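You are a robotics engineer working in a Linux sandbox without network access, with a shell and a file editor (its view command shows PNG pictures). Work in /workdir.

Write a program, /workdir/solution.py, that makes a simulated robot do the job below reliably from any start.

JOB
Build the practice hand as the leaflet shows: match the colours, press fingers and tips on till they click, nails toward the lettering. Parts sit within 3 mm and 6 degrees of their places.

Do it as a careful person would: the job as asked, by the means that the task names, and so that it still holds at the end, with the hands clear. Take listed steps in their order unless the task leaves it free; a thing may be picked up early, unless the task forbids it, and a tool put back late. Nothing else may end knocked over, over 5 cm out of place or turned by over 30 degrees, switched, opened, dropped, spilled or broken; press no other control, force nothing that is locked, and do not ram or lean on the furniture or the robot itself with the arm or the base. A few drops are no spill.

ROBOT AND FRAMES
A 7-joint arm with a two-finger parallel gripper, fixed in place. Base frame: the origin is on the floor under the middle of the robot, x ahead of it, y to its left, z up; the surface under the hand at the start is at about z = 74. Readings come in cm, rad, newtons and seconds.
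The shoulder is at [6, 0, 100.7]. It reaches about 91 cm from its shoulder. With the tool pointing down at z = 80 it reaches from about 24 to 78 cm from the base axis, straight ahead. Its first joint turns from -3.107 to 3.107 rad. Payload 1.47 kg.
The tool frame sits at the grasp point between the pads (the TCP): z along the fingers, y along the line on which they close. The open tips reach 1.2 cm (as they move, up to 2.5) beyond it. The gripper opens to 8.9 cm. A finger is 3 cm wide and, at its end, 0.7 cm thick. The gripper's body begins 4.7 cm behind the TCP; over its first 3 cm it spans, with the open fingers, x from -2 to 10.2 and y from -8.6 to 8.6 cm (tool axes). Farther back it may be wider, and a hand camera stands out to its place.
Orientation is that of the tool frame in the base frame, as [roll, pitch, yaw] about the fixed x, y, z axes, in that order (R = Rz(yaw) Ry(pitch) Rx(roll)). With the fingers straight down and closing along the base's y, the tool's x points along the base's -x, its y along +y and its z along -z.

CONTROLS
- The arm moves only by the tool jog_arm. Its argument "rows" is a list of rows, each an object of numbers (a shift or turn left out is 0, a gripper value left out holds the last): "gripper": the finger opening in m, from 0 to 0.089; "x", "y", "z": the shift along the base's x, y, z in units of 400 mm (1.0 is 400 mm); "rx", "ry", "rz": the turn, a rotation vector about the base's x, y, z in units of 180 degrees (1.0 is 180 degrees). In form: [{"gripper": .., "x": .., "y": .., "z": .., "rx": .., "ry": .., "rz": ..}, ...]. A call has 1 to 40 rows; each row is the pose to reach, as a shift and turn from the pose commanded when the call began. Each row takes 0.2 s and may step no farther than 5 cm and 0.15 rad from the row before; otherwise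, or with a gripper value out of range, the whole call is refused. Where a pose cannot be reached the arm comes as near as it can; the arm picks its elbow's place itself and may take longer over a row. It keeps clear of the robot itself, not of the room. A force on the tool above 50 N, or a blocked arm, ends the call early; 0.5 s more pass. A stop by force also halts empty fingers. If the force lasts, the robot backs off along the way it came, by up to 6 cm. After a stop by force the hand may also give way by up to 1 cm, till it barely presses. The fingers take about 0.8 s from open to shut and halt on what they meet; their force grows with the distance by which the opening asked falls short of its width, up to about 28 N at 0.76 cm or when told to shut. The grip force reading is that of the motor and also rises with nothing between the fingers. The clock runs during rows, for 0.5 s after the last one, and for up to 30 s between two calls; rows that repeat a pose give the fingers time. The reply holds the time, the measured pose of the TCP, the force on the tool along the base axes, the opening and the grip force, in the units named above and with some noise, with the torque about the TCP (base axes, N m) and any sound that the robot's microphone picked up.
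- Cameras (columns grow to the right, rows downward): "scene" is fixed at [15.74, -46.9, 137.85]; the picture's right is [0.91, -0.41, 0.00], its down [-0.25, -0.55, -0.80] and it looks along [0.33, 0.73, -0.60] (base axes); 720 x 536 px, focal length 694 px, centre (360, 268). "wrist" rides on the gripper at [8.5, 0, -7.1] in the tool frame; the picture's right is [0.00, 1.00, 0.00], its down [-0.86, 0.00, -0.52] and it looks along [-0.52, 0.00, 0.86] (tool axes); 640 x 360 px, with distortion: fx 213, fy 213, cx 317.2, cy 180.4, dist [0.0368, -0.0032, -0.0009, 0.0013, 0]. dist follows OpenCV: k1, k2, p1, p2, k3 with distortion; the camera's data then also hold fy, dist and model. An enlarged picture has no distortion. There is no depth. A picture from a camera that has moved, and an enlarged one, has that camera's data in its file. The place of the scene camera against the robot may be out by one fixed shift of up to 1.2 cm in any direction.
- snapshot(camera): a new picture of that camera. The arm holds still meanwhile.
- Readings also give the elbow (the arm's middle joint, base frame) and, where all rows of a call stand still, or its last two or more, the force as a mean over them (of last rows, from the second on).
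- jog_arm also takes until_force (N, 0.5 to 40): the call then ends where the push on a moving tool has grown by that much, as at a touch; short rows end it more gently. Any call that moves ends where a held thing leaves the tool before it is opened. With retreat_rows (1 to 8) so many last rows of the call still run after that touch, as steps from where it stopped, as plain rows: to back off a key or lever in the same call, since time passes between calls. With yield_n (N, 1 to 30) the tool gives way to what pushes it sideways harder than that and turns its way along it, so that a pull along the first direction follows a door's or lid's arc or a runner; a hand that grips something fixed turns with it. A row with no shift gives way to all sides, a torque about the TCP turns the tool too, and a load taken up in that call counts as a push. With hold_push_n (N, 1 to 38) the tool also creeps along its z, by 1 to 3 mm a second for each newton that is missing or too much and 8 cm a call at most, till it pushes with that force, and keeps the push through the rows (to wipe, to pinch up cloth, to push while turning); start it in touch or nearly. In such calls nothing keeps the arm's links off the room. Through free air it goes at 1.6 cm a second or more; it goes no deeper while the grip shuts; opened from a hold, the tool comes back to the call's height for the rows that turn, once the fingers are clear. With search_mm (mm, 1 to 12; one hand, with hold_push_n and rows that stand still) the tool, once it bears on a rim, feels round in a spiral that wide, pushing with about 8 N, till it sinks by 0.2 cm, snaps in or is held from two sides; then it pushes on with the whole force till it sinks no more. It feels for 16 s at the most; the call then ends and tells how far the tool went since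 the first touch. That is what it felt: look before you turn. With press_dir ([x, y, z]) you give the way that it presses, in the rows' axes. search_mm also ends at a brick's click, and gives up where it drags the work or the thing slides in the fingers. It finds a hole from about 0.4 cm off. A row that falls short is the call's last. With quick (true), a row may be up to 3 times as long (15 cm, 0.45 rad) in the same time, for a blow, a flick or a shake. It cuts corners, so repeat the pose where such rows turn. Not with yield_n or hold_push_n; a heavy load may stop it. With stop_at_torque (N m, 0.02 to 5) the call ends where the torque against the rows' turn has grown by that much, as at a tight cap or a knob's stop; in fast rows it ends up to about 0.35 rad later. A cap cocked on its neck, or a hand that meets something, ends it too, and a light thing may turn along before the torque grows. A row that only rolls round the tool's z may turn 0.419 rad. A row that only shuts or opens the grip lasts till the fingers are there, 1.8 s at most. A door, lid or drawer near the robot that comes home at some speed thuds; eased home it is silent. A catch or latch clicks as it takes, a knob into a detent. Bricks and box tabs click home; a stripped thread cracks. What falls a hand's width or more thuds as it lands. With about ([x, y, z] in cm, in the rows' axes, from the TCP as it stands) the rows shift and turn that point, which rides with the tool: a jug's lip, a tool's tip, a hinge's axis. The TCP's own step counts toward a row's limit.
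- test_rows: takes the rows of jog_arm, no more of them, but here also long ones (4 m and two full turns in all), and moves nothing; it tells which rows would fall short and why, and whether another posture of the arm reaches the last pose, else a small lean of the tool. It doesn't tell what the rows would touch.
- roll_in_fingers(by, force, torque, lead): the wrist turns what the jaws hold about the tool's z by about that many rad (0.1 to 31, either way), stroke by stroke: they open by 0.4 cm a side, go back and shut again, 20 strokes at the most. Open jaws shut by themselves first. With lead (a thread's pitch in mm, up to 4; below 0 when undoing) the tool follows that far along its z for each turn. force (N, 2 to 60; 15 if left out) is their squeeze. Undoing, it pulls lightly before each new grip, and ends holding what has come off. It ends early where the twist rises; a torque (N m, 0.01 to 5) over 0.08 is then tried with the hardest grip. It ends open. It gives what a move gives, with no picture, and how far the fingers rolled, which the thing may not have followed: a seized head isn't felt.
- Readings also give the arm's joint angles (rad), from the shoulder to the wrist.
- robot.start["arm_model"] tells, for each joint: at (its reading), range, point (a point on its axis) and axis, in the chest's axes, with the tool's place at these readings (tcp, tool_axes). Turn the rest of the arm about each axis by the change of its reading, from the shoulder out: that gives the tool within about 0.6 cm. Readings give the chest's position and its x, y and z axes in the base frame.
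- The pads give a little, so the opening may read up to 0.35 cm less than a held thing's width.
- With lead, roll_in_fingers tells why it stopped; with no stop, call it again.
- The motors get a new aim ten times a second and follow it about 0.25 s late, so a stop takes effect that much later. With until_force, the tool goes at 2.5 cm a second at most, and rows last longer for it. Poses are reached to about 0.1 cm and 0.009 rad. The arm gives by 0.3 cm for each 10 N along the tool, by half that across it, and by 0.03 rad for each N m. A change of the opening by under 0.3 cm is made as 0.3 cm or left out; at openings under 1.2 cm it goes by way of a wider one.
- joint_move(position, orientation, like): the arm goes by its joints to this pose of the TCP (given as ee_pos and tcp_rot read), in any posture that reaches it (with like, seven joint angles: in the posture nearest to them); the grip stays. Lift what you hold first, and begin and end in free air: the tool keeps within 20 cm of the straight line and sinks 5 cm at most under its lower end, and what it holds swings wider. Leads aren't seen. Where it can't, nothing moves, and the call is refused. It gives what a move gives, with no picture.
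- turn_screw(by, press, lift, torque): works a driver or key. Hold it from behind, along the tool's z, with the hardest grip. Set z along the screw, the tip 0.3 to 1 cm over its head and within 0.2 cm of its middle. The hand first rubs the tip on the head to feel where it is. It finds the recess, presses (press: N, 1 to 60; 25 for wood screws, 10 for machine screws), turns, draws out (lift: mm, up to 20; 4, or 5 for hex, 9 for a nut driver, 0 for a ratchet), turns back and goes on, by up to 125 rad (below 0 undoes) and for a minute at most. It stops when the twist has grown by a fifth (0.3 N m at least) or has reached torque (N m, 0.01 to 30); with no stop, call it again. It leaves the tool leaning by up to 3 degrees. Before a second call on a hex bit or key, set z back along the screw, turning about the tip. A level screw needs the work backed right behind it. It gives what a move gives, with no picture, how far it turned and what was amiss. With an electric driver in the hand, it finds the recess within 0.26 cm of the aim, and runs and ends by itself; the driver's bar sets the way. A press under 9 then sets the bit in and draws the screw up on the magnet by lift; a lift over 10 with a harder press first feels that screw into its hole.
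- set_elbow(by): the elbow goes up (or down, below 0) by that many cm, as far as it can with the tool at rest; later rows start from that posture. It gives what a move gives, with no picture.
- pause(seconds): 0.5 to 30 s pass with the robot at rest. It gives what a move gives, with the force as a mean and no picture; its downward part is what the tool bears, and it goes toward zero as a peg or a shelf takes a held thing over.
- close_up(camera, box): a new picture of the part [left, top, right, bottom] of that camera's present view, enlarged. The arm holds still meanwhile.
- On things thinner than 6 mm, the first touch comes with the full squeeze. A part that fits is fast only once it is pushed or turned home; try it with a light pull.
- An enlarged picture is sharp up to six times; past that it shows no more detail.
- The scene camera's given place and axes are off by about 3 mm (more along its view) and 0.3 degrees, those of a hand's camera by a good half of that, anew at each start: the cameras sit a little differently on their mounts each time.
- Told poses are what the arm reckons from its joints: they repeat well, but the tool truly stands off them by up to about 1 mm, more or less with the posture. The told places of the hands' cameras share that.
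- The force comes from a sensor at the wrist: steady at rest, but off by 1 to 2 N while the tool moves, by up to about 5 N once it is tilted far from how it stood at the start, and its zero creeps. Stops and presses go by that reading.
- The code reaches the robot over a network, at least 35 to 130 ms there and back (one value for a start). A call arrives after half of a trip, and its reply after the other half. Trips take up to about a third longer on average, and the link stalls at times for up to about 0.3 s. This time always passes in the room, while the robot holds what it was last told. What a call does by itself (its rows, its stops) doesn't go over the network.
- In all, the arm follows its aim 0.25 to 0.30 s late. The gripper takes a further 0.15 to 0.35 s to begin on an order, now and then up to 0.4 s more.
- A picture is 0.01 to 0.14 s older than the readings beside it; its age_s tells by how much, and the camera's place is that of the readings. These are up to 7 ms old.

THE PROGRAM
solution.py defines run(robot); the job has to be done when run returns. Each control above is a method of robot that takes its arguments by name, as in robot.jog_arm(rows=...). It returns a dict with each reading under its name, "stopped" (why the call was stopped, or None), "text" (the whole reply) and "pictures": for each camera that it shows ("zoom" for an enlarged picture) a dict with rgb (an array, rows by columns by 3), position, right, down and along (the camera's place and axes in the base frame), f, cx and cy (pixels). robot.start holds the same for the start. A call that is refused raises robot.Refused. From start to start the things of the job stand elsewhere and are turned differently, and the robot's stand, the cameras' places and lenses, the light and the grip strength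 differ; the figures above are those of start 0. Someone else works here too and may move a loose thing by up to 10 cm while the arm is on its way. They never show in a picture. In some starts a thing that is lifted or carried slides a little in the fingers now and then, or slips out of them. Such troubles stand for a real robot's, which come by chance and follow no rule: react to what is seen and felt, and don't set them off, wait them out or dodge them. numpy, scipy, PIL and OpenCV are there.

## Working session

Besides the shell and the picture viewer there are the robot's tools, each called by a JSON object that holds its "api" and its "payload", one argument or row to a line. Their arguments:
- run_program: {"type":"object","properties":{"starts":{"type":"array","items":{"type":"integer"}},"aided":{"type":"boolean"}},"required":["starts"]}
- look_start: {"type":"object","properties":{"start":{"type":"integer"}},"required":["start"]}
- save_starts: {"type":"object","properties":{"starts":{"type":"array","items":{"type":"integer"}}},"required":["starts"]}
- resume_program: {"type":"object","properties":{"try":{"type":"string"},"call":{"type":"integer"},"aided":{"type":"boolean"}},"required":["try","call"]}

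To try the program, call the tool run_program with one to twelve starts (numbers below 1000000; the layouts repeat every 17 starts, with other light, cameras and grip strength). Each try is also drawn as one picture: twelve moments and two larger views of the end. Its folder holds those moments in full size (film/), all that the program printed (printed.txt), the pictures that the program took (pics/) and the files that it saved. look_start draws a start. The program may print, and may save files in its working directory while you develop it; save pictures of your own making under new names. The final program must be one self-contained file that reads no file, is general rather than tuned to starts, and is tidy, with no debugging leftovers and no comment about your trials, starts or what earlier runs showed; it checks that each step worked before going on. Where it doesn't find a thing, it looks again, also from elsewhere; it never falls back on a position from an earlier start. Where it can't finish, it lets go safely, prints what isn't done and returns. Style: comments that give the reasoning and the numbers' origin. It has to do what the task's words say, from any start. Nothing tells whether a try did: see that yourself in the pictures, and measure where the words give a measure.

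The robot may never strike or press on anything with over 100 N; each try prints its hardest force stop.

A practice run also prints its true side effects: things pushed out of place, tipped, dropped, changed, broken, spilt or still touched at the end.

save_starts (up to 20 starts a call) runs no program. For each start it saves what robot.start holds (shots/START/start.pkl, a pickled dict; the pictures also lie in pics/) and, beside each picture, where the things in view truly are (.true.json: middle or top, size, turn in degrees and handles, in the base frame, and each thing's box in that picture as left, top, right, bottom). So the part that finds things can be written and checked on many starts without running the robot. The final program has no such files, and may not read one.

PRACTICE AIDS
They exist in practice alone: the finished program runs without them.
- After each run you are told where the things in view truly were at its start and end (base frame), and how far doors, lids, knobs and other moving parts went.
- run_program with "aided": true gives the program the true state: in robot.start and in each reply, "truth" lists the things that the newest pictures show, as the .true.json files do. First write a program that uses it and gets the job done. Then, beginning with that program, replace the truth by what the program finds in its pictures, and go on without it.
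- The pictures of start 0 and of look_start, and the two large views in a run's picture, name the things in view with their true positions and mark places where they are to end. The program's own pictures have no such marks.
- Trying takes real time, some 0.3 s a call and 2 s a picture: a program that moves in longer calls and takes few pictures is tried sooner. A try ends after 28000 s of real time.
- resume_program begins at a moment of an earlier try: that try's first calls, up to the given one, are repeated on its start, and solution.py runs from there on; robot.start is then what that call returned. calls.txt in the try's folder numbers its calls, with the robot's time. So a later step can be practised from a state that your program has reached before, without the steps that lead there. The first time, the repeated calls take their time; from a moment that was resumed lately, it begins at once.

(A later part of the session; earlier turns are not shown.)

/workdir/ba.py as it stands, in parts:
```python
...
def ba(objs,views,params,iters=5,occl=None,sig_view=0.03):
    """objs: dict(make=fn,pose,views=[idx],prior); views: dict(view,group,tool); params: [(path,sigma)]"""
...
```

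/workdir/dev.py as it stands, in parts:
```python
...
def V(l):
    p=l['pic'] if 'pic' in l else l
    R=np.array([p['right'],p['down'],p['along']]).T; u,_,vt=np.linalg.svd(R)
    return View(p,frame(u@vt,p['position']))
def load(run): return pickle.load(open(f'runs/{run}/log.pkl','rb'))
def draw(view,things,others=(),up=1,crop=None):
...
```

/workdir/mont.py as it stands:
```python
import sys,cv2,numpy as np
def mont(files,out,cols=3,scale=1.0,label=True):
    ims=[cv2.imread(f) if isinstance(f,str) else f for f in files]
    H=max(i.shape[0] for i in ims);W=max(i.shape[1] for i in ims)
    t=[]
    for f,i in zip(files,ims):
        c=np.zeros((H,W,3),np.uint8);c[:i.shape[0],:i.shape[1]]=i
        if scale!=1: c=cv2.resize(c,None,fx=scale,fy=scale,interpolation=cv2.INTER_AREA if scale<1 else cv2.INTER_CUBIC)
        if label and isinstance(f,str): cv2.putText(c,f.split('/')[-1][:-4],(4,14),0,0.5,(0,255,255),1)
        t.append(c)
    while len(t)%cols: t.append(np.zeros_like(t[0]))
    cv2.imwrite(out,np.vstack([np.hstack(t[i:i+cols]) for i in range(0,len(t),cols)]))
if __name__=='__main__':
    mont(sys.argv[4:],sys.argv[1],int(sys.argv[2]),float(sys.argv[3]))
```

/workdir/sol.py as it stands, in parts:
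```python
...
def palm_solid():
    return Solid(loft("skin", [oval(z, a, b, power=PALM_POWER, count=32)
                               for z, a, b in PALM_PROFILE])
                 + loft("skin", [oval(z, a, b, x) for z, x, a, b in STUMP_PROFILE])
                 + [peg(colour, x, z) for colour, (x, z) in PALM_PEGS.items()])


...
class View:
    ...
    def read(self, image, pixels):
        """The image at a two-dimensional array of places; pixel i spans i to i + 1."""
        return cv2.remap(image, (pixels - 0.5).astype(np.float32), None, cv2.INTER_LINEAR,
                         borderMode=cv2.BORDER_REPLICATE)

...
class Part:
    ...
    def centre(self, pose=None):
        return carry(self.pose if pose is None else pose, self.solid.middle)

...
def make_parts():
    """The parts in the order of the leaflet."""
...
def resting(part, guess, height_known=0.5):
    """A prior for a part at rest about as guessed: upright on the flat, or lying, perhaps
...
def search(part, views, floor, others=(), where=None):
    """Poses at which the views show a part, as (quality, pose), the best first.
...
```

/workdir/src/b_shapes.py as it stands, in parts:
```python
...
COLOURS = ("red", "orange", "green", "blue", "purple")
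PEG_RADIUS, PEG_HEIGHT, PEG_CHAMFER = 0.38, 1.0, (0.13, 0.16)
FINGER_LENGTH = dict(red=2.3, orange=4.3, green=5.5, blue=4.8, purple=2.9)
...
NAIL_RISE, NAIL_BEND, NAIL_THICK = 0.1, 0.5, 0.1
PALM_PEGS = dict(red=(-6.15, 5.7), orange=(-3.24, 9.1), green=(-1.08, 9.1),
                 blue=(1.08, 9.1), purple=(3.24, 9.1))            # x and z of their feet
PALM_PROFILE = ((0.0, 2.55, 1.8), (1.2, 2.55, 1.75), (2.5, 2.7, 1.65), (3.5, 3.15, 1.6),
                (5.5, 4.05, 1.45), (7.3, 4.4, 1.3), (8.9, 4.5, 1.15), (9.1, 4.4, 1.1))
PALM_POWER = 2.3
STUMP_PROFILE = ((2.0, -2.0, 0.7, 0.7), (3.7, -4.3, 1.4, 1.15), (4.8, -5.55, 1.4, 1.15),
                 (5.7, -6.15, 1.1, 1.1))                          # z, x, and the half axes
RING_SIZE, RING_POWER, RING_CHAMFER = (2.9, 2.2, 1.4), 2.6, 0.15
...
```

```bash
cd /workdir; cat src/c_vision.py src/d_find.py
```

```text
# ---------------------------------------------------------------- pictures

def ramp(value, low, high):
    """0 at low, 1 at high (either may be the greater one)."""
    return np.clip((value - low) / (high - low), 0, 1)


class View:
    """An undistorted picture with its camera's pose (x right, y down, z along)."""

    def __init__(self, picture, pose):
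        self.rgb = cv2.GaussianBlur(picture["rgb"].astype(np.float32), (0, 0), 0.7)
        self.pose, self.eye = pose, pose[:3, 3]
        self.f, self.centre = picture["f"], np.array([picture["cx"], picture["cy"]])
        self.size = np.array(self.rgb.shape[1::-1])
        self.maps = {}

    def project(self, points):
        local = (np.asarray(points, float) - self.eye) @ self.pose[:3, :3]
        return self.centre + self.f * local[..., :2] / np.maximum(local[..., 2:], 1e-3)

    def rays(self, pixels):
        flat = (np.asarray(pixels, float) - self.centre) / self.f
        return unit(np.concatenate([flat, np.ones_like(flat[..., :1])], -1)) @ self.pose[:3, :3].T

    def on_level(self, pixels, z):
        rays = self.rays(pixels)
        return self.eye + rays * (z - self.eye[2]) / np.minimum(rays[..., 2:], -1e-3)

    def scale(self, point):
        """Pixels to the cm at a point."""
        return self.f / max((point - self.eye) @ self.pose[:3, 2], 1e-3)

    def shows(self, pixels, margin=0):
        return np.all((pixels >= margin) & (pixels < self.size - margin), axis=-1)

    def read(self, image, pixels):
        """The image at a two-dimensional array of places; pixel i spans i to i + 1."""
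        return cv2.remap(image, (pixels - 0.5).astype(np.float32), None, cv2.INTER_LINEAR,
                         borderMode=cv2.BORDER_REPLICATE)

    def share(self, colour):
        """How surely each pixel has a colour, 0 to 1.  The ratios u = ln(R/G) and v = ln(G/B)
        do not change with shade; the limits lie between the materials' measured clusters."""
        if colour not in self.maps:
            if "logs" not in self.maps:
                self.maps["logs"] = cv2.split(np.log(cv2.GaussianBlur(self.rgb, (0, 0), 0.7) + 6))
            r, g, b = self.maps["logs"]
            u, v = r - g, g - b
            # Skin is pinker than wood by 0.13.  Where the red clips, the blue alone tells.
            pink = np.maximum(u - 0.7 * v, ramp(r, 5.48, 5.55) * (0.29 - v))
            lit = ramp(np.maximum(np.maximum(r, g), b), 3.3, 3.7)
            rules = dict(
                red=lambda: (ramp(u, 0.5, 0.75), ramp(v / (abs(u) + 0.01), 0.5, 0.3),
                             ramp(v, -0.45, -0.25), lit),
                orange=lambda: (ramp(u - 0.12 * v, 0.42, 0.56), lit,
                                ramp(v / (abs(u) + 0.01), 0.3, 0.5)),
                green=lambda: (ramp(u, 0.05, -0.1), ramp(v - u, 0.45, 0.7), ramp(v, 0.15, 0.3)),
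                blue=lambda: (ramp(v, -0.05, -0.3), ramp(u, 0.15, 0.0)),
                purple=lambda: (ramp(v, -0.02, -0.25), ramp(u, 0.05, 0.2),
                                ramp(u + 2 * v, 0.6, 0.3)),
                gold=lambda: (ramp(v - u, 0.2, 0.4), ramp(v, 0.45, 0.6), ramp(u, -0.12, -0.02)),
                board=lambda: (ramp(u, 0.02, -0.08), ramp(v - u, 0.7, 0.45), ramp(v, -0.1, 0.03)),
                skin=lambda: (ramp(pink, 0.03, 0.1), ramp(u, 0.7, 0.5), ramp(v, -0.02, 0.1),
                              ramp(r, 3.9, 4.3)),
                wood=lambda: (ramp(abs(u - 0.7 * v), 0.16, 0.08), ramp(v, 0.15, 0.25),
                              ramp(v, 0.75, 0.6), ramp(r, 3.9, 4.3)),
                white=lambda: (ramp(abs(u - 0.04), 0.12, 0.08), ramp(abs(v - 0.06), 0.17, 0.1),
                               ramp(g, 4.2, 4.5)),
                black=lambda: (np.maximum(ramp(r, 4.4, 4.0), ramp(v, 0.22, 0.12)
                                          * ramp(abs(u - 0.04), 0.13, 0.08)),))
            self.maps[colour] = np.prod(rules[colour](), axis=0)
        return self.maps[colour]

    def blobs(self, colour, least):
        """Pixel lists of a colour's patches of so many pixels at least, the largest first."""
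        count, labels, stats, _ = cv2.connectedComponentsWithStats(
            (self.share(colour) > 0.5).astype(np.uint8))
        order = [i for i in 1 + np.argsort(-stats[1:, 4]) if stats[i, 4] >= least]
        return [np.argwhere(labels == i)[:, ::-1] + 0.5 for i in order[:20]]


def first_met(things, eye, rays):
    """Depth and colour of what each ray meets first among things, given as (solid, pose)."""
    depth, colours = np.full(len(rays), np.inf), np.full(len(rays), "", object)
    for solid, pose in things:
        to = carry(pose, solid.middle) - eye
        if np.any(to @ to - (rays @ to) ** 2 < solid.radius ** 2):
            reach, piece = solid.cast(pose, eye, rays)
            nearer = reach < depth
            depth[nearer] = reach[nearer]
            colours[nearer] = np.array(solid.colours, object)[piece[nearer]]
    return depth, colours


def outline(solid, pose, view, others=()):
    """Points (in the solid's frame) at which its edges should show in a view, with their
    outward normals in the picture and the colour within ("" for a crease)."""
    spacing = max(3.0, view.scale(carry(pose, solid.middle)) * min(solid.radius, 4) / 25)
    points, normals, colours = [], [], []

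    def along(corners, pixels, colour):
        steps = np.diff(pixels, axis=0)
        lengths = np.linalg.norm(steps, axis=1)
        ends = np.cumsum(lengths)
        at = np.arange(spacing / 2, ends[-1], max(spacing, ends[-1] / 300))
        edge = np.searchsorted(ends, at)
        part = 1 - (ends[edge] - at) / lengths[edge]
        points.append(corners[edge] + part[:, None] * (corners[edge + 1] - corners[edge]))
        normals.append(unit(steps[edge][:, ::-1] * [1, -1]))
        colours.extend([colour] * len(at))

    for colour, corners in zip(solid.colours, solid.corners):
        if colour:
            pixels = view.project(carry(pose, corners))
            hull = cv2.convexHull(pixels.astype(np.float32), returnPoints=False)[:, 0]
            hull = np.append(hull, hull[0])
            along(corners[hull], pixels[hull], colour)
    for start, end, normal in solid.creases:
        if unit(view.eye - carry(pose, start)) @ pose[:3, :3] @ normal > 0.2:
            ends = np.array([0.9 * start + 0.1 * end, 0.1 * start + 0.9 * end])
            along(ends, view.project(carry(pose, ends)), "")
    points, normals, colours = np.vstack(points), np.vstack(normals), np.array(colours, object)
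    pixels = view.project(carry(pose, points))
    keep = view.shows(pixels, 4)
    points, normals, colours, pixels = points[keep], normals[keep], colours[keep], pixels[keep]
    # An edge shows where its own colour lies just within it, and neither that colour nor
    # anything nearer lies just beyond it.
    away = np.linalg.norm(carry(pose, points) - view.eye, axis=1)
    rays = view.rays(np.vstack([pixels - normals, pixels + 1.5 * normals]))
    depth, met = (a.reshape(2, -1) for a in first_met([(solid, pose), *others], view.eye, rays))
    edge = (met[0] == colours) & (met[1] != colours) & (depth[1] > away - 0.12)
    keep = np.where(colours == "", depth.min(0) > away - 0.4, edge & (depth[0] > away - 1.5))
    return points[keep], normals[keep], colours[keep]


def find_edges(view, pixels, normals, colours, reach, scale):
    """How far out along each normal the edge lies, within reach pixels (nan where none)."""
    width = 2 + int(scale > 50)
    # A body's rim takes on the colour of its surroundings: look up to 1.2 mm within it.
    within = width + 1 + int(0.12 * scale)
    steps = np.arange(-int(reach) - within - width, int(reach) + 3 * width + 1)
    places = pixels[:, None] + steps[:, None] * normals[:, None]
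    rgb = view.read(view.rgb, places)

    def sides(profile):
        sums = np.cumsum(profile, axis=1)
        means = (sums[:, width:] - sums[:, :-width]) / width
        return means[:, :-width], means[:, width:]

    middles = steps[width:-width] + 0.5
    change = np.linalg.norm(np.subtract(*sides(np.sqrt(rgb))), axis=2)
    score = change / (change + 0.7)
    for colour in set(colours) - {""}:
        own = colours == colour
        inner, outer = sides(view.read(view.share(colour), places[own]))
        inner = cv2.dilate(inner, np.ones((1, within)), anchor=(within - 1, 0))
        score[own] *= inner - cv2.erode(outer, np.ones((1, width)), anchor=(0, 0))
    score *= (1 - 0.4 * (middles / (reach + 1)) ** 2) * (np.abs(middles) <= reach + 0.5)
    best = score.argmax(1)
    # The colours tell which edge it is; the steepest change beside it tells just where.
    close = np.clip(best[:, None] + np.arange(-2, 3), 0, len(middles) - 1)
    weight = np.linalg.norm(np.subtract(*sides(rgb)), axis=2)[np.arange(len(best))[:, None], close]
    weight = np.maximum(weight - 0.6 * weight.max(1, keepdims=True), 1e-6)
    offset = (weight * middles[close]).sum(1) / weight.sum(1)
    found = score.max(1) > np.where(colours == "", 0.35, 0.15)
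    return np.where(found & view.shows(pixels + offset[:, None] * normals, 2), offset, np.nan)


def fit(solid, pose, views, prior, others=(), reaches=(0.5, 0.35, 0.2, 0.12, 0.08)):
    """Moves a solid till its edges lie on those of the views.  prior(pose) gives what is known
    beforehand, as errors in standard deviations.  Returns the pose and the share of the edges
    that were found in place (the mean over its colours, so that a peg counts as a body does)."""
    for reach in (*reaches, None):
        about = carry(pose, solid.middle)
        rows, errors, hits = [], [], {}
        for view in views:
            scale = view.scale(about)
            if not view.shows(view.project(about), -scale * solid.radius) or scale > 1000:
                continue
            points, normals, colours = outline(solid, pose, view, others)
            if len(points) < 8:
                continue
            points = carry(pose, points)
            pixels = view.project(points)
            span = max(2.0, (reach or reaches[-1]) * scale)
            offset = find_edges(view, pixels, normals, colours, span, scale)
            found = np.isfinite(offset)
            offset = np.nan_to_num(offset)
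            for colour in set(colours):
                good = found & (np.abs(offset) < max(1.5, 0.05 * scale))
                hits.setdefault(colour, []).extend(good[colours == colour])
            slope = np.stack([np.sum((view.project(points + 0.01 * axis) - pixels) * normals, 1)
                              for axis in (X, Y, Z)], 1) / 0.01
            # Errors of neighbouring points go together: a view counts as 30 points, each good
            # to half a pixel and 0.1 mm, or to a part of the span while that is wide.
            sigma = 0.5 + 0.01 * scale + 0.1 * span
            weight = found * np.sqrt(30 / max(len(points), 30) / (1 + (3 * offset / span) ** 2))
            rows.append(np.hstack([slope, np.cross(points - about, slope)]) * weight[:, None] / sigma)
            errors.append(offset * weight / sigma)
        if not rows:
            return pose, 0.0
        if reach is None:
            counts = np.sqrt([len(h) for h in hits.values()])
            return pose, float(np.average([np.mean(h) for h in hits.values()], weights=counts))
        known = prior(pose)
        rows.append(np.stack([prior(nudge(pose, 1e-4 * e, about)) - known for e in np.eye(6)], 1) / 1e-4)
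        rows.append(np.diag([1, 1, 1, 3, 3, 3]) / reach)       # no leaps beyond what was searched
        errors += [-known, np.zeros(6)]
        pose = nudge(pose, np.linalg.lstsq(np.vstack(rows), np.hstack(errors), rcond=None)[0], about)


def near(guess, cm, degrees):
    """A prior: the pose is within so many cm and degrees of a guess, along the guess's axes."""
    back = inverse(guess)

    def prior(pose):
        local = back @ pose
        return np.hstack([local[:3, 3] / cm, np.degrees(cv2.Rodrigues(local[:3, :3])[0][:, 0]) / degrees])
    return prior


# ---------------------------------------------------------------- recognising the parts

class Part:
    """A part of the kit and what is known about it."""

    def __init__(self, kind, colour, solid):
        self.kind, self.colour, self.solid = kind, colour, solid
        self.name = f"{colour} {kind}" if colour else kind
        self.pose = None          # where it was last seen; None while it is not known
        self.built = False
        # Points well within each piece: they must show the piece's colour from any side.
        self.probes = {}
        for own, corners in zip(solid.colours, solid.corners):
            if own:
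                extremes = corners[np.hstack([corners.argmin(0), corners.argmax(0)])]
                self.probes.setdefault(own, []).extend(0.6 * extremes + 0.4 * corners.mean(0))

    def centre(self, pose=None):
        return carry(self.pose if pose is None else pose, self.solid.middle)

    def stands(self):
        return angle(self.pose[:3, 2], Z) < 30


def make_parts():
    """The parts in the order of the leaflet."""
    def both(colours):
        return ([Part("finger", c, finger_solid(c)) for c in colours]
                + [Part("tip", c, tip_solid(c)) for c in colours])
    return ([Part("base", None, base_solid()), Part("ring", None, ring_solid()),
             Part("palm", None, palm_solid())] + both(COLOURS[:1]) + both(COLOURS[1:]))


def resting(part, guess, height_known=0.5):
    """A prior for a part at rest about as guessed: upright on the flat, or lying, perhaps
    with one end on a pin or on a board's edge."""
    level = part.kind != "ring" and angle(guess[:3, 2], Z) < 30
    up, height = inverse(guess)[:3, :3] @ Z, part.centre(guess)[2]

    def prior(pose):
        lean = pose[:2, 2] / 0.01 if level else (pose[2, :3] - up) / [0.5, 0.5, 0.15]
        return np.append(lean, (part.centre(pose)[2] - height) / height_known)
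    return prior


def likeness(part, poses, view):
    """A quick test of many poses: how well the probes show their colours."""
    poses, score = np.array(poses), 0.0
    any_own = np.max([view.share(colour) for colour in part.probes], axis=0)
    for colour, probes in part.probes.items():
        pixels = view.project(np.einsum("nij,pj->npi", poses[:, :3, :3], probes) + poses[:, None, :3, 3])
        # A piece may hide another, so any colour of the part earns half.
        shown = (view.read(view.share(colour), pixels) + view.read(any_own, pixels)) / 2
        share = 1.0 if colour == "skin" else 0.6 / max(len(part.probes) - 1, 1)
        score = score + share * np.mean(shown * view.shows(pixels), axis=1)
    return score / (1.6 if "skin" in part.probes else 0.6)


def patches(view, colour, z, least, most):
    """A colour's patches as points on the level z, those of a fitting area (cm2) only."""
    for pixels in view.blobs(colour, 6):
        points = view.on_level(pixels, z)
        middle = points.mean(0)
        ray = unit(middle - view.eye)
        area = len(pixels) * (ray @ view.pose[:3, 2]) / view.scale(middle) ** 2
        if least <= area <= most and ray[2] < -0.3:
            yield points


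def anchored(poses, anchor, view, pixel):
    """The poses, moved level so that their anchor point shows at a pixel."""
    return [shift(view.on_level(pixel, carry(p, anchor)[2]) - carry(p, anchor)) @ p for p in poses]


def guesses(part, view, floor):
    """Groups of poses for a part on the level floor, a group for each mark of it in a view."""
    headings = range(0, 360, 15)
    if part.kind == "finger":
        anchor = (FINGER_LENGTH[part.colour] + PEG_HEIGHT / 2) * Z
        for points in patches(view, part.colour, floor + 1, 0.08, 1.6):
            pixel = view.project(points).mean(0)
            yield anchored([upright(floor * Z, 0)], anchor, view, pixel)
            yield anchored([lying((floor + 0.95) * Z, h) for h in headings], anchor, view, pixel)
    elif part.kind == "tip":
        for points in patches(view, part.colour, floor + 1, 0.08, 4.5):
            pixel = view.project(points).mean(0)
            for lies, rolls in ((False, [0]), (True, [125, -125]), (True, [0, 60, -60, 180])):
                poses = [lying((floor + 0.9) * Z, h, roll) if lies else upright(floor * Z, h)
                         for h in headings for roll in rolls]
                # The whole nail may show, or just its free end.
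                yield [p for z in (2.2, 2.6, 3.0) for p in anchored(poses, [0, -0.8, z], view, pixel)]
    elif part.kind == "palm":
        for colour, (x, z) in PALM_PEGS.items():
            anchor = [x, 0, z + PEG_HEIGHT / 2]
            for points in patches(view, colour, floor + 5, 0.08, 1.6):
                pixel = view.project(points).mean(0)
                yield anchored([upright(floor * Z, h) for h in range(0, 360, 5)], anchor, view, pixel)
                yield anchored([lying((floor + 1.4) * Z, h, roll) for h in range(0, 360, 5)
                                for roll in (0, 180)], anchor, view, pixel)
    elif part.kind == "ring":
        for points in patches(view, "gold", floor + 1, 6, 35):
            yield [upright([*points.mean(0)[:2], floor], long_axis(points) + h) for h in (0,)]
            yield [upright([*points.mean(0)[:2], floor], long_axis(points) + 90)]
    else:
        for points in patches(view, "black", floor + 1, 70, 220):
            yield [upright([*points.mean(0)[:2], floor], long_axis(points))]


def long_axis(points):
    return heading(np.linalg.eigh(np.cov(points[:, :2].T))[1][:, 1])


def search(part, views, floor, others=(), where=None):
    """Poses at which the views show a part, as (quality, pose), the best first.
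    where(point) may rule places out."""
    tries = []
    for view in views:
        for poses in guesses(part, view, floor):
            scores = likeness(part, poses, view)
            pose = poses[scores.argmax()]
            if scores.max() > 0.55 and (where is None or where(part.centre(pose))):
                tries.append((scores.max(), pose, view))
    tries.sort(key=lambda t: -t[0])
    fits, begun = [], []
    for _, pose, view in tries:
        if len(begun) < 10 and not any(alike(part, pose, other, 0.4, 12) for other in begun):
            begun.append(pose)
            prior = resting(part, pose)
            pose, quality = fit(part.solid, pose, [view], prior, others, (0.6, 0.5, 0.35, 0.2))
            if quality > 0.3:
                fits.append((quality, pose, prior))
    fits.sort(key=lambda t: -t[0])
    found, begun = [], []
    for _, pose, prior in fits:
        if len(begun) < 4 and not any(alike(part, pose, other, 0.3, 10) for other in begun):
            begun.append(pose)
            found.append(fit(part.solid, pose, views, prior, others)[::-1])
    return sorted(found, key=lambda t: -t[0])


def alike(part, a, b, cm, degrees):
    """Whether two poses of a part are the same within limits, as far as its shape tells."""
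    across = angle(a[:3, 0], b[:3, 0])
    across = dict(finger=0, ring=min(across, 180 - across)).get(part.kind, across)
    return (np.linalg.norm(part.centre(a) - part.centre(b)) < cm
            and max(angle(a[:3, 2], b[:3, 2]), across) < degrees)
```

```bash
cd /workdir; cat dev.py ba.py t2.py t1.py exp/lib.py build.sh
```

```text
import pickle,sys,time
import sol
from sol import *
from mont import mont
def V(l):
    p=l['pic'] if 'pic' in l else l
    R=np.array([p['right'],p['down'],p['along']]).T; u,_,vt=np.linalg.svd(R)
    return View(p,frame(u@vt,p['position']))
def load(run): return pickle.load(open(f'runs/{run}/log.pkl','rb'))
def draw(view,things,others=(),up=1,crop=None):
    im=np.clip(view.rgb[:,:,::-1],0,255).astype(np.uint8)
    im=cv2.resize(im,None,fx=up,fy=up,interpolation=cv2.INTER_CUBIC)
    for i,(s,T) in enumerate(things):
        try: P,n,c=outline(s,T,view,[t for j,t in enumerate(things) if j!=i]+list(others))
        except Exception as e: continue
        for p,cc in zip(view.project(carry(T,P))*up,c):
            im[int(p[1]),int(p[0])]=(255,255,0) if cc in('skin','black','gold','board') else (255,255,255)
            if up>1 or True: im[int(p[1]),min(int(p[0])+1,im.shape[1]-1)]=im[int(p[1]),int(p[0])]
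    return im
PAL=dict(red=(0,0,255),orange=(0,128,255),green=(0,200,0),blue=(255,60,0),purple=(200,0,160),gold=(0,255,255),board=(130,130,40),skin=(200,190,255),wood=(30,60,90),white=(255,255,255),black=(60,60,60))
def classes(view):
    S=np.stack([view.share(c) for c in PAL]); im=np.array(list(PAL.values()),np.uint8)[S.argmax(0)]; im[S.max(0)<0.5]=0; return im
"""dev: fit shape parameters, poses and the camera mount to close views."""
from dev import *
import copy
Real=sol.Solid
class Light:
    def __init__(s,pieces,creases=()): s.colours=[c for c,_ in pieces]; s.corners=[np.asarray(p,float) for _,p in pieces]
def tolist(x): return [tolist(y) for y in x] if isinstance(x,(tuple,list)) else {k:tolist(v) for k,v in x.items()} if isinstance(x,dict) else x
def getp(path):
    o=getattr(sol,path[0])
    for k in path[1:]: o=o[k]
    return o
def setp(path,v):
    if len(path)==1: return setattr(sol,path[0],v)
    o=getattr(sol,path[0])
    for k in path[1:-1]: o=o[k]
    o[path[-1]]=v
def sdist(shape,T,view,px,cols):
    out=np.full(len(px),1e9)
    for c,P in zip(shape.colours,shape.corners):
        k=cols==c
        if not k.any(): continue
        h=view.project(carry(T,P)); h=h[cv2.convexHull(h.astype(np.float32),returnPoints=False)[:,0]]
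        e=np.roll(h,-1,0)-h; n=unit(e[:,::-1]*[1,-1])
        out[k]=np.minimum(out[k],(px[k]@n.T-(n*h).sum(1)).max(1))
    return out
def ba(objs,views,params,iters=5,occl=None,sig_view=0.03):
    """objs: dict(make=fn,pose,views=[idx],prior); views: dict(view,group,tool); params: [(path,sigma)]"""
    for p,_ in params: setattr(sol,p[0],tolist(getattr(sol,p[0])))
    p0=np.array([getp(p) for p,_ in params]); groups=sorted({v['group'] for v in views})
    G={g:np.zeros(6) for g in groups}; W=[np.zeros(3) for v in views]
    for v in views: v.setdefault('pose0',v['view'].pose.copy())
    def setview(i,dg=0,dw=0):
        v=views[i]; g=G[v['group']]+dg; T=shift(W[i]+dw)@v['pose0']@shift(g[:3])@frame(cv2.Rodrigues(g[3:])[0]); v['view'].pose=T; v['view'].eye=T[:3,3]
    nP=len(params); oG=nP+6*len(objs); oW=oG+6*len(groups); N=oW+3*len(views)
    for it in range(iters):
        reach=max(0.08,0.3*0.6**it); H=np.zeros((N,N)); b=np.zeros(N); tot=[]
        sol.Solid=Real; solids=[o['make']() for o in objs]; sol.Solid=Light
        pert=[]
        for o,S in zip(objs,solids):
            d={}
            for k,(p,sg) in enumerate(params):
                x=getp(p); setp(p,x+1e-3); L=o['make'](); setp(p,x)
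                if any(np.abs(a-c).max()>1e-7 for a,c in zip(L.corners,S.corners)): d[k]=L
            pert.append(d)
        sol.Solid=Real
        for j,(o,S) in enumerate(zip(objs,solids)):
            T=o['pose']; about=carry(T,S.middle)
            for i in o['views']:
                setview(i); v=views[i]['view']; sc=v.scale(about)
                others=[(s2,o2['pose']) for o2,s2 in zip(objs,solids) if o2 is not o and o2.get('scene')==o.get('scene') and i in o2['views']]+views[i].get('others',[])
                try: P,n,c=outline(S,T,v,others)
                except Exception: continue
                k=c!=''; P,n,c=P[k],n[k],c[k]
                if len(P)<10: continue
                px=v.project(carry(T,P)); off=find_edges(v,px,n,c,max(2,reach*sc),sc); k=np.isfinite(off); px=px[k]+off[k,None]*n[k]; c=c[k]
                r=sdist(S,T,v,px,c)/sc; idx=[];J=[]
                for k2,L in pert[j].items(): idx.append(k2); J.append((sdist(L,T,v,px,c)/sc-r)/1e-3)
                for k2,e in enumerate(np.eye(6)):
                    idx.append(nP+6*j+k2); J.append((sdist(S,nudge(T,e*1e-4,about),v,px,c)/sc-r)/1e-4)
                    setview(i,dg=e*1e-4); idx.append(oG+6*groups.index(views[i]['group'])+k2); J.append((sdist(S,T,v,px,c)/sc-r)/1e-4); setview(i)
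                for k2,e in enumerate(np.eye(3)):
                    setview(i,dw=e*1e-4); idx.append(oW+3*i+k2); J.append((sdist(S,T,v,px,c)/sc-r)/1e-4); setview(i)
                J=np.array(J).T; sg=0.01+0.7/sc; w=1/sg**2/(1+(r/(sg+reach*0.15))**2)*0.3
                H[np.ix_(idx,idx)]+=J.T@(J*w[:,None]); b[idx]-=J.T@(w*r); tot+=list(np.abs(r))
            pr=o['prior']; k0=pr(T); J=np.stack([pr(nudge(T,1e-4*e,about))-k0 for e in np.eye(6)],1)/1e-4; sl=slice(nP+6*j,nP+6*j+6)
            H[sl,sl]+=J.T@J+np.eye(6)*10; b[sl]-=J.T@k0
        for k,(p,sg) in enumerate(params): H[k,k]+=1/sg**2; b[k]-=(getp(p)-p0[k])/sg**2
        for k,g in enumerate(groups):
            w=1/np.array([.15,.15,.25,.003,.003,.003])**2; sl=np.arange(oG+6*k,oG+6*k+6); H[sl,sl]+=w; b[sl]-=w*G[g]
        for i in range(len(views)): sl=np.arange(oW+3*i,oW+3*i+3); H[sl,sl]+=1/sig_view**2; b[sl]-=W[i]/sig_view**2
        x=np.linalg.solve(H,b)
        for k,(p,_) in enumerate(params): setp(p,float(getp(p)+x[k]))
        for j,(o,S) in enumerate(zip(objs,solids)): o['pose']=nudge(o['pose'],x[nP+6*j:nP+6*j+6],carry(o['pose'],S.middle))
        for k,g in enumerate(groups): G[g]=G[g]+x[oG+6*k:oG+6*k+6]
        for i in range(len(views)): W[i]=W[i]+x[oW+3*i:oW+3*i+3]; setview(i)
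        print('it',it,'median %.4f'%np.median(tot),'n',len(tot))
    def rnd(x): return tuple(rnd(y) for y in x) if isinstance(x,(list,tuple)) else {k:rnd(v) for k,v in x.items()} if isinstance(x,dict) else round(x,3)
    for n in dict.fromkeys(p[0] for p,_ in params): print(n,'=',rnd(getattr(sol,n)))
    for g in groups: print('mount',g,np.round(G[g][:3],2),np.round(np.degrees(G[g][3:]),2))
    print('view offsets rms',np.round(np.std(W,0),3))
    return G
from ba import *
parts=make_parts(); L=load('005_start0'); views=[dict(view=V(l),group=0) for l in L[:40]]; objs=[]
for p in parts[3:]:
    n='plastic thumb' if p.name=='red finger' else p.colour+(' pegged finger' if p.kind=='finger' else ' nailed fingertip')
    idx=[i for i,l in enumerate(L[:40]) if l['tag']==n]; c=np.array([t for t in L[idx[0]]['truth'] if t['name']==n][0]['centre'])
    r=search(p,[views[i]['view'] for i in idx],74.8 if c[2]>75.2 else 74,where=lambda x:np.linalg.norm(x-c)<1.5); print(p.name,round(r[0][0],2))
    objs.append(dict(make=(lambda p=p:(sol.finger_solid if p.kind=='finger' else sol.tip_solid)(p.colour)),pose=r[0][1],views=idx,prior=resting(p,shift(c-p.centre(r[0][1]))@r[0][1],0.05),part=p,c=c))
params=[(('PEG_RADIUS',),.05),(('PEG_HEIGHT',),.05),(('PEG_CHAMFER',0),.05),(('PEG_CHAMFER',1),.05),(('FINGER_SWELL',0),.05),(('FINGER_SWELL',1),.05),(('NAIL_RISE',),.05),(('NAIL_BEND',),.2),(('NAIL_THICK',),.05)]
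for c in COLOURS: params+=[(('FINGER_LENGTH',c),.1),(('FINGER_RADII',c,0),.1),(('FINGER_RADII',c,1),.1),(('TIP_RADIUS',c),.1)]
for i in range(1,5): params+=[(('TIP_PROFILE',i,0),.1),(('TIP_PROFILE',i,1),.1)]
for i in range(6): params+=[(('NAIL_OUTLINE',i,0),.1 if i in(0,5) else .03),(('NAIL_OUTLINE',i,1),.15)]
ba(objs,views,params,8)
out=[]
for o in objs:
    P=o['pose']; print(o['part'].name,np.round(carry(P,o['make']().middle)-o['c'],2),'tilt %.1f nail elevation %.0f'%(angle(P[:3,2],Z),np.degrees(np.arcsin(-P[2,1]))))
for j,k in ((0,1),(1,2),(6,0),(6,2),(8,2),(2,2)):
    o=objs[j]; out.append(draw(views[o['views'][k]]['view'],[(o['make'](),o['pose'])]))
mont(out,'view/a.png',3)
from dev import *
parts=make_parts()
out=[]
for s in (2,4,8,15):
    L=load(f'007_start{s}'); T={t['name']:t for t in L[10]['truth']}
    vs=[V(L[i]) for i in (0,1,2,3,5,6,8,9)]
    th=[]
    for p in parts:
        t0=time.time(); r=search(p,vs,74.4 if p.kind!='base' else 74)
        n={'base':'hand base','ring':'wrist ring','palm':'plastic palm'}.get(p.kind) or ('plastic thumb' if p.name=='red finger' else p.colour+(' pegged finger' if p.kind=='finger' else ' nailed fingertip'))
        if not r: print(s,p.name,'none'); continue
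        q,P=r[0]; th.append((p.solid,P))
        print(s,'%-14s'%p.name,'q %.2f'%q,[round(x[0],2) for x in r[1:] if not alike(p,x[1],P,0.5,15)],np.round(p.centre(P)-T[n]['centre'],2),'tilt %.0f/%d'%(angle(P[:3,2],Z),T[n]['tilt']),'yaw %.0f/%d'%(heading(P[:3,0]),T[n]['yaw']) if p.kind!='finger' else '','%.1fs'%(time.time()-t0))
    out+=[draw(vs[i],th) for i in (1,5,6)]
mont(out,'view/a.png',3)
import numpy as np, time, os, cv2, pickle
from scipy.spatial.transform import Rotation as Rot
D=np.diag([-1.,1,-1])
def ori(yaw,tilt=0): return Rot.from_euler('z',yaw,degrees=True).as_matrix()@Rot.from_euler('y',tilt,degrees=True).as_matrix()@D
def pose(r): return np.array(r['ee_pos']), Rot.from_euler('xyz', r['tcp_rot']).as_matrix()
class Bot:
    def __init__(s,robot):
        s.robot=robot; s.r=robot.start; s.log=[]
        s.truth={t['name']:t for t in robot.start.get('truth',[])}
        s.cam=np.array([8.5,0,-7.1]); s.camR=np.array([[0,1,0],[-.8553,0,-.5181],[-.5181,0,.8553]])
        s.scene=robot.start['pictures'].get('scene')
    def upd(s,r):
        if 'ee_pos' in r: s.r=r
        for t in r.get('truth',[]): s.truth[t['name']]=t
        return r
    @property
    def p(s): return pose(s.r)[0]
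    @property
    def R(s): return pose(s.r)[1]
    def go(s,p=None,R=None,g=None,n=None,hold=0,say=None,**kw):
        p0,R0=pose(s.r); p=p0 if p is None else np.array(p,float); R=R0 if R is None else R
        d=p-p0; w=Rot.from_matrix(R@R0.T).as_rotvec()
        n=n or int(max(1,np.ceil(np.linalg.norm(d)/4.5),np.ceil(np.linalg.norm(w)/0.14)))
        rows=[]
        for i in list(range(1,n+1))+[n]*hold:
            f=i/n; row=dict(zip(('x','y','z','rx','ry','rz'),map(float,list(d*f/40)+list(w*f/np.pi))))
            if g is not None: row['gripper']=g/100
            rows.append(row)
        r=s.upd(s.robot.jog_arm(rows=rows,**kw))
        if say or r['stopped'] or np.linalg.norm(s.p-p)>0.3: s.say(say or 'go',p)
        return r
    def say(s,tag,p=None):
        r=s.r; known=('stopped','time_s','ee_pos','tcp_rot','wrist_force','ft_torque','opening','grip_force','joint angles','elbow','chest position','chest axes','text','truth','pictures',"joints allow a turn about the tool's z of")
        print(tag,'t',r['time_s'],'p',r['ee_pos'],'err',None if p is None else np.round(s.p-p,2),'F',r['wrist_force'],'T',r['ft_torque'],'open',r['opening'],r['grip_force'],r['stopped'],{k:v for k,v in r.items() if k not in known})
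    def jm(s,p,R,like=None):
        kw={} if like is None else dict(like=list(map(float,like)))
        r=s.upd(s.robot.joint_move(position=list(map(float,p)),orientation=list(map(float,Rot.from_matrix(R).as_euler('xyz'))),**kw)); return r
    def zoom(s,P,half,cam='wrist',tag=''):
        P=np.array(P,float)
        if cam=='wrist':
            d=s.camR@(s.R.T@(P-s.p)-s.cam); f,cx,cy,W,H=213,317.2,180.4,640,360
            x=d[:2]/d[2]; x=x*(1+0.0368*(x@x)-0.0032*(x@x)**2)
        else:
            c=s.scene; d=np.array([c['right'],c['down'],c['along']])@(P-c['position']); f,cx,cy,W,H=c['f'],c['cx'],c['cy'],720,536; x=d[:2]/d[2]
        u,v=cx+f*x[0],cy+f*x[1]; h=min(H/2,max(H/12,f*half/d[2])); w=h*W/H
        u=np.clip(u,w,W-w); v=np.clip(v,h,H-h)
        r=s.upd(s.robot.close_up(camera=cam,box=[float(u-w),float(v-h),float(u+w),float(v+h)]))
        s.log.append(dict(tag=tag,cam=cam,pic=r['pictures']['zoom'],p=s.p,R=s.R,opening=s.r['opening'],truth=r.get('truth'),q=s.r['joint angles']))
        return r['pictures']['zoom']
    def save(s): pickle.dump(s.log,open('log.pkl','wb'))
#!/bin/bash
cd /workdir; cat src/[a-z]_*.py > ${1:-sol.py}
```

```bash
cd /workdir; python3 - <<'E'
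import re
s=open('src/b_shapes.py').read()
a=s.index('PEG_RADIUS, PEG_HEIGHT, PEG_CHAMFER ='); b=s.index('PALM_PEGS =')
s=s[:a]+'''PEG_RADIUS, PEG_HEIGHT, PEG_CHAMFER = 0.4, 1.1, (0.11, 0.16)
FINGER_LENGTH = dict(red=2.2, orange=4.2, green=5.4, blue=4.7, purple=2.83)
FINGER_RADII = dict(red=(1.075, 1.0), orange=(0.96, 0.88), green=(0.96, 0.88),
                    blue=(0.96, 0.88), purple=(0.87, 0.81))      # at the foot and at the top
FINGER_SWELL = (-0.02, 0.04)           # off that taper at 0.28 and 0.62 of the length
TIP_RADIUS = dict(red=1.01, orange=0.89, green=0.89, blue=0.89, purple=0.815)
TIP_PROFILE = ((0.05, 1.0), (1.5, 0.99), (2.11, 0.886), (2.51, 0.66), (2.73, 0.354))
NAIL_OUTLINE = ((0.94, 0.51), (1.2, 0.76), (1.8, 0.725), (2.6, 0.785), (3.22, 0.63), (3.64, 0.32))
NAIL_RISE, NAIL_BEND, NAIL_THICK = 0.1, 0.585, 0.08
'''+s[b:]
s=s.replace('''red=(-6.15, 5.7), orange=(-3.24, 9.1), green=(-1.08, 9.1),
                 blue=(1.08, 9.1), purple=(3.24, 9.1))''','''red=(-6.15, 5.6), orange=(-3.24, 9.0), green=(-1.08, 9.0),
                 blue=(1.08, 9.0), purple=(3.24, 9.0))''').replace('(8.9, 4.5, 1.15), (9.1, 4.4, 1.1))','(8.8, 4.5, 1.15), (9.0, 4.4, 1.1))').replace('(5.7, -6.15, 1.1, 1.1))','(5.6, -6.15, 1.1, 1.1))')
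open('src/b_shapes.py','w').write(s)
E
./build.sh; python3 - <<'E'
from dev import *
L=load('005_start0')
print([(i,l['tag']) for i,l in enumerate(L)][40:])
T={t['name']:t for t in L[52]['truth']}; print(T.get('plastic palm'))
mont([l['pic']['rgb'][:,:,::-1].copy() for l in L[48:]],'view/a.png',3,0.8)
L=load('006_start13'); print([(i,l['tag']) for i,l in enumerate(L)])
mont([l['pic']['rgb'][:,:,::-1].copy() for l in L[:7]],'view/b.png',3,0.8)
E
```

```text
[(40, 'hand base'), (41, 'hand base'), (42, 'hand base'), (43, 'hand base'), (44, 'hand base'), (45, 'hand base'), (46, 'hand base'), (47, 'hand base'), (48, 'wrist ring'), (49, 'wrist ring'), (50, 'wrist ring'), (51, 'wrist ring'), (52, 'plastic palm'), (53, 'plastic palm'), (54, 'plastic palm'), (55, 'plastic palm'), (56, 'plastic palm'), (57, 'plastic palm'), (58, 'plastic palm'), (59, 'plastic palm')]
{'name': 'plastic palm', 'centre': [54.2, 54.1, 79.8], 'size': [11.8, 3.6, 10.1], 'yaw': -83.0, 'tilt': 0, 'foot_top_z': [74.8, 84.9]}
[(0, 'palm'), (1, 'palm'), (2, 'palm'), (3, 'palm'), (4, 'palm'), (5, 'palm'), (6, 'palm'), (7, 'plastic thumb'), (8, 'red nailed fingertip'), (9, 'orange pegged finger'), (10, 'orange nailed fingertip'), (11, 'green pegged finger'), (12, 'green nailed fingertip'), (13, 'blue pegged finger'), (14, 'blue nailed fingertip'), (15, 'purple pegged finger'), (16, 'purple nailed fingertip'), (17, 'grip'), (18, 'grip'), (19, 'grip'), (20, 'grip'), (21, 'grip'), (22, 'grip'), (23, 'grip'), (24, 'grip'), (25, 'grip'), (26, 'grip')]
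```

View /workdir/view/a.png

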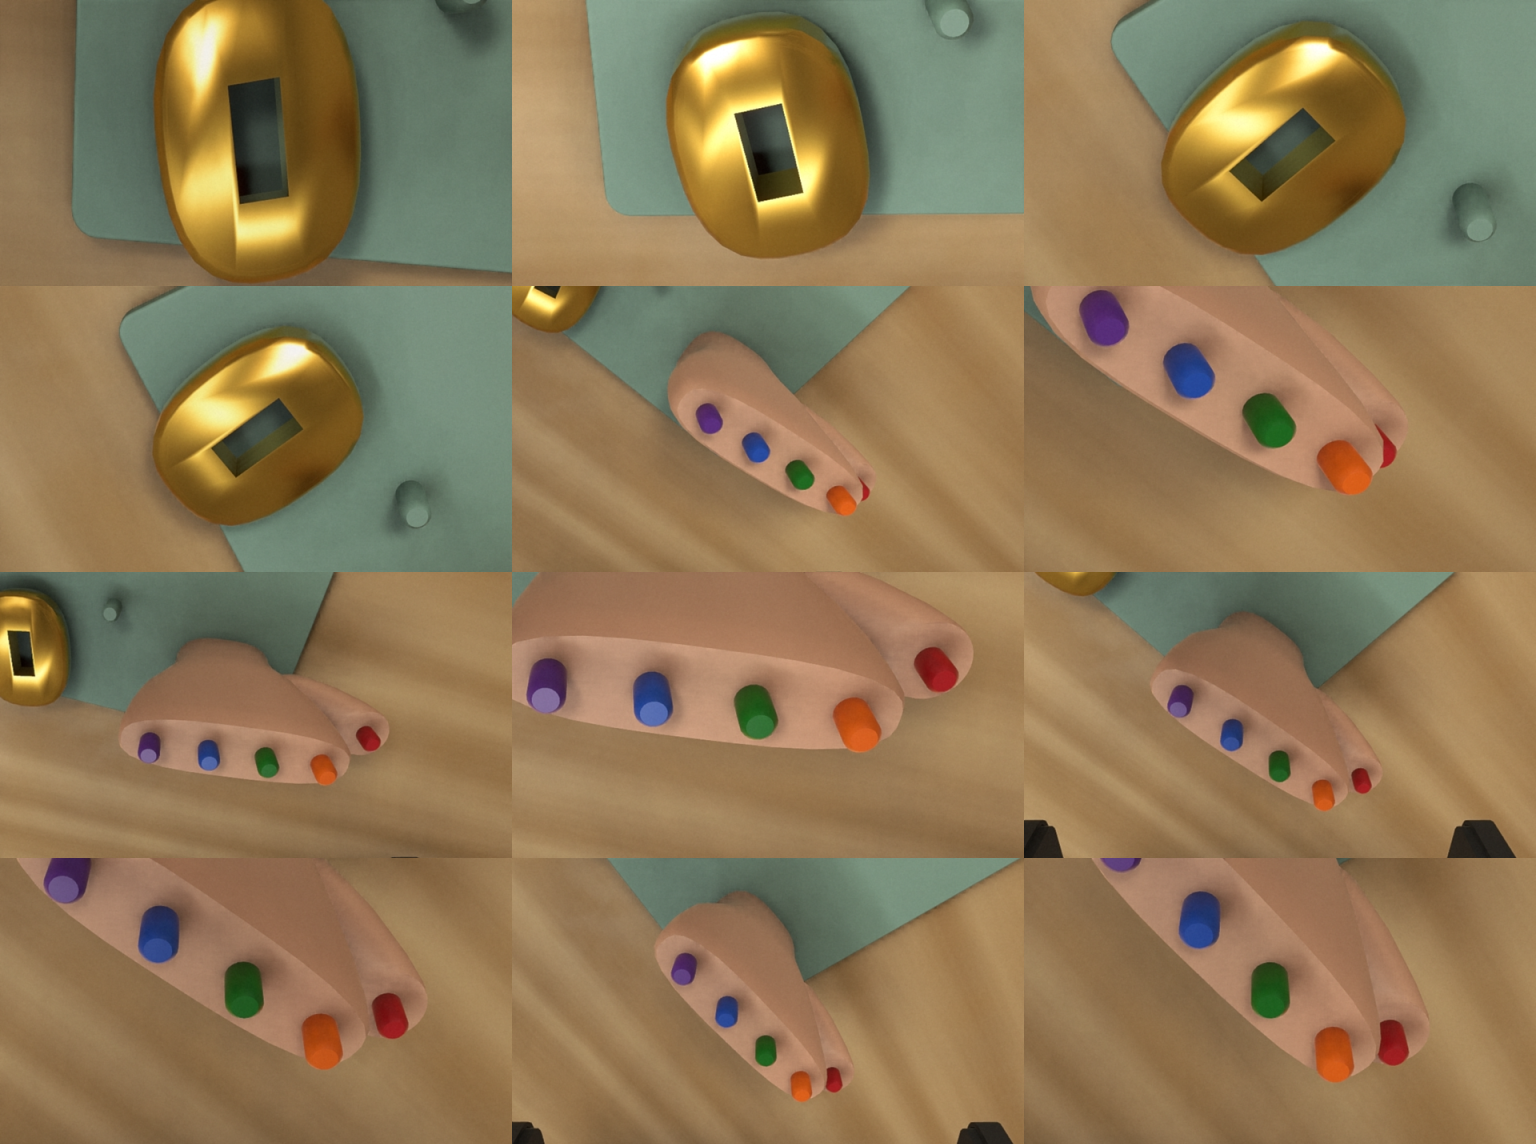

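View /workdir/view/b.png

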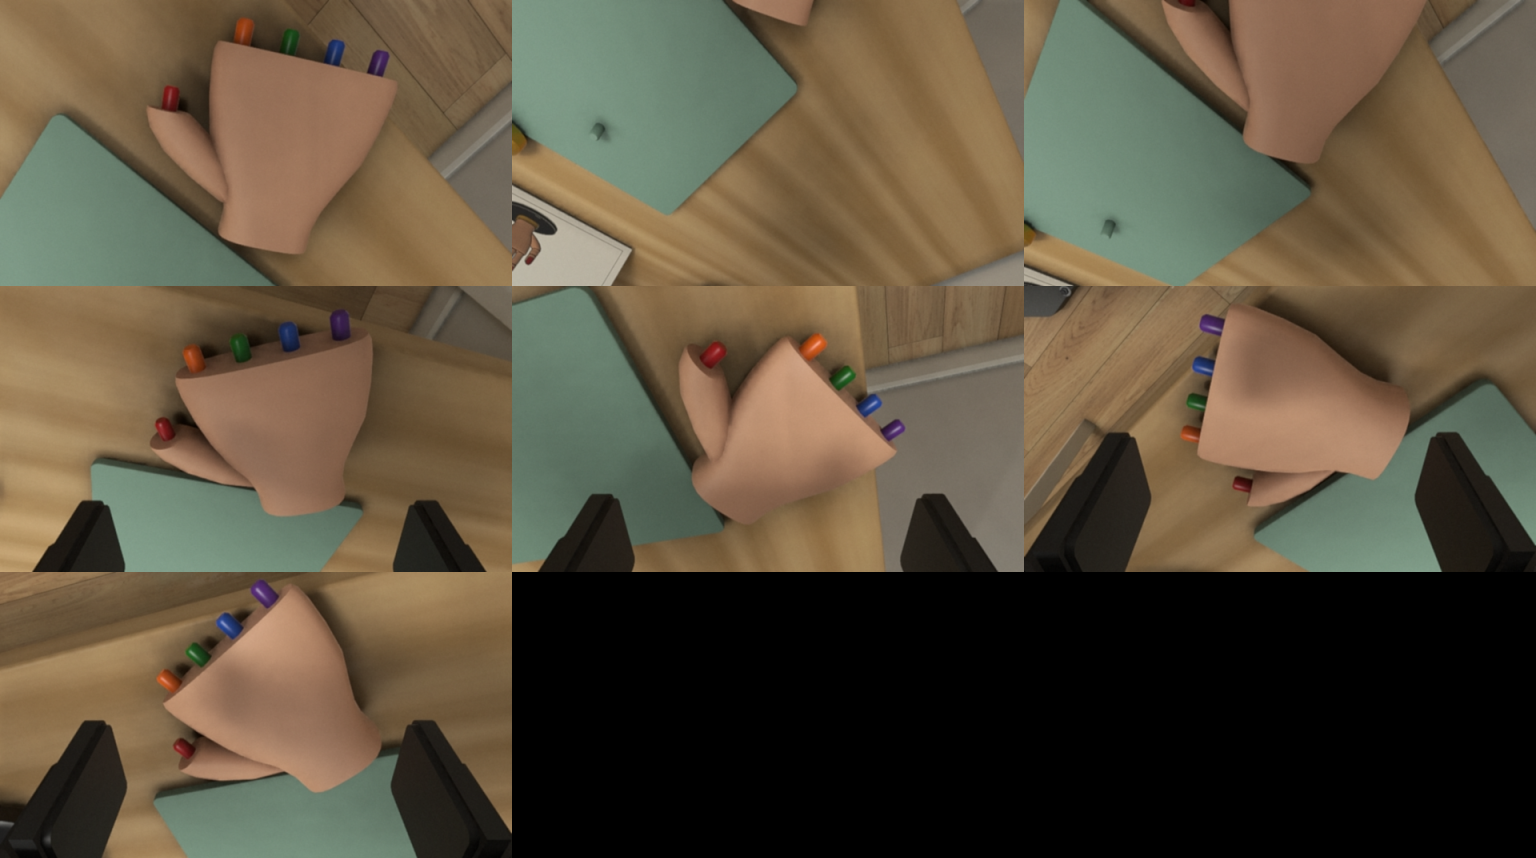

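```bash
cd /workdir; cat > t3.py <<'E'
from ba import *
parts=make_parts(); L=load('005_start0'); M=load('006_start13')
views=[dict(view=V(l),group=0) for l in L[52:60]]+[dict(view=V(l),group=1) for l in M[:7]]
p=parts[2]; objs=[]
for idx,fl,sc,ll in ((list(range(8)),74.8,0,L[52]),([8,10,11,12,13,14],74,1,M[0])):
    r=search(p,[views[i]['view'] for i in idx],fl); print(r[0][0],np.round(p.centre(r[0][1]),2),[t for t in ll['truth'] if t['name']=='plastic palm'])
    P=r[0][1]
    if sc==0: P[2,3]=74.8; pr=resting(p,P,0.02)
    else: pr=resting(p,P,0.3)
    objs.append(dict(make=lambda:sol.palm_solid(),pose=P,views=idx,prior=pr,scene=sc))
sol.PALM_PROFILE=((0.0, 2.55, 1.8), (1.2, 2.5, 1.75), (2.3, 2.6, 1.65), (3.5, 3.15, 1.6),(5.5, 4.05, 1.45), (7.3, 4.4, 1.3), (9.0, 4.5, 1.15))
params=[(('PALM_POWER',),.3)]
for i in range(7):
    params+=[(('PALM_PROFILE',i,1),.3),(('PALM_PROFILE',i,2),.2)]
    if 0<i<6: params+=[(('PALM_PROFILE',i,0),.1)]
params+=[(('PALM_PROFILE',6,0),.1)]
for i in range(4): params+=[(('STUMP_PROFILE',i,k),.2) for k in range(4)]
for c in COLOURS: params+=[(('PALM_PEGS',c,0),.1),(('PALM_PEGS',c,1),.1)]
ba(objs,views,params,8)
out=[]
for j,k in ((0,0),(0,2),(0,3),(1,0),(1,2),(1,3)):
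    o=objs[j]; out.append(draw(views[o['views'][k]]['view'],[(o['make'](),o['pose'])]))
mont(out,'view/a.png',3)
for o in objs: print(np.round(o['pose'],3))
E
time python3 t3.py
```

```text
0.651527501335182 [54.09 53.92 79.74] [{'name': 'plastic palm', 'centre': [54.2, 54.1, 79.8], 'size': [11.8, 3.6, 10.1], 'yaw': -83.0, 'tilt': 0, 'foot_top_z': [74.8, 84.9]}]
0.46586899710470325 [-0.26 66.91 75.43] [{'name': 'plastic palm', 'centre': [0.0, 66.9, 75.5], 'size': [11.8, 3.6, 10.1], 'yaw': 164.0, 'tilt': 94, 'foot_top_z': [73.3, 77.8]}]
it 0 median 0.0760 n 4019
it 1 median 0.0127 n 4094
it 2 median 0.0098 n 4096
it 3 median 0.0092 n 4089
it 4 median 0.0090 n 4084
it 5 median 0.0088 n 4081
it 6 median 0.0088 n 4078
it 7 median 0.0087 n 4075
PALM_POWER = 2.859
PALM_PROFILE = ((0.0, 2.51, 1.802), (1.21, 2.456, 1.791), (2.312, 2.701, 1.719), (3.498, 3.26, 1.709), (5.289, 4.094, 1.604), (7.572, 4.501, 1.462), (9.007, 4.466, 1.129))
STUMP_PROFILE = ((1.865, -2.21, 0.962, 1.14), (3.55, -4.404, 1.614, 1.377), (4.755, -5.489, 1.609, 1.278), (5.589, -6.189, 1.132, 1.105))
PALM_PEGS = {'red': (-6.217, 5.609), 'orange': (-3.326, 9.01), 'green': (-1.124, 9.003), 'blue': (1.083, 9.006), 'purple': (3.288, 9.006)}
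mount 0 [ 0.02  0.11 -0.31] [-0.08 -0.12 -0.09]
mount 1 [-0.07  0.06 -0.1 ] [-0.18  0.01  0.07]
view offsets rms [0.008 0.013 0.012]
[[ 0.127  0.992  0.    54.363]
 [-0.992  0.127 -0.    52.588]
 [-0.     0.     1.    74.8  ]
 [ 0.     0.     0.     1.   ]]
[[-9.6300e-01 -0.0000e+00 -2.6900e-01 -1.4000e-01]
 [ 2.6900e-01  6.9000e-02 -9.6100e-01  7.2141e+01]
 [ 1.9000e-02 -9.9800e-01 -6.7000e-02  7.5814e+01]
 [ 0.0000e+00  0.0000e+00  0.0000e+00  1.0000e+00]]
real	0m9.634s
user	0m16.557s
sys	0m0.284s
```

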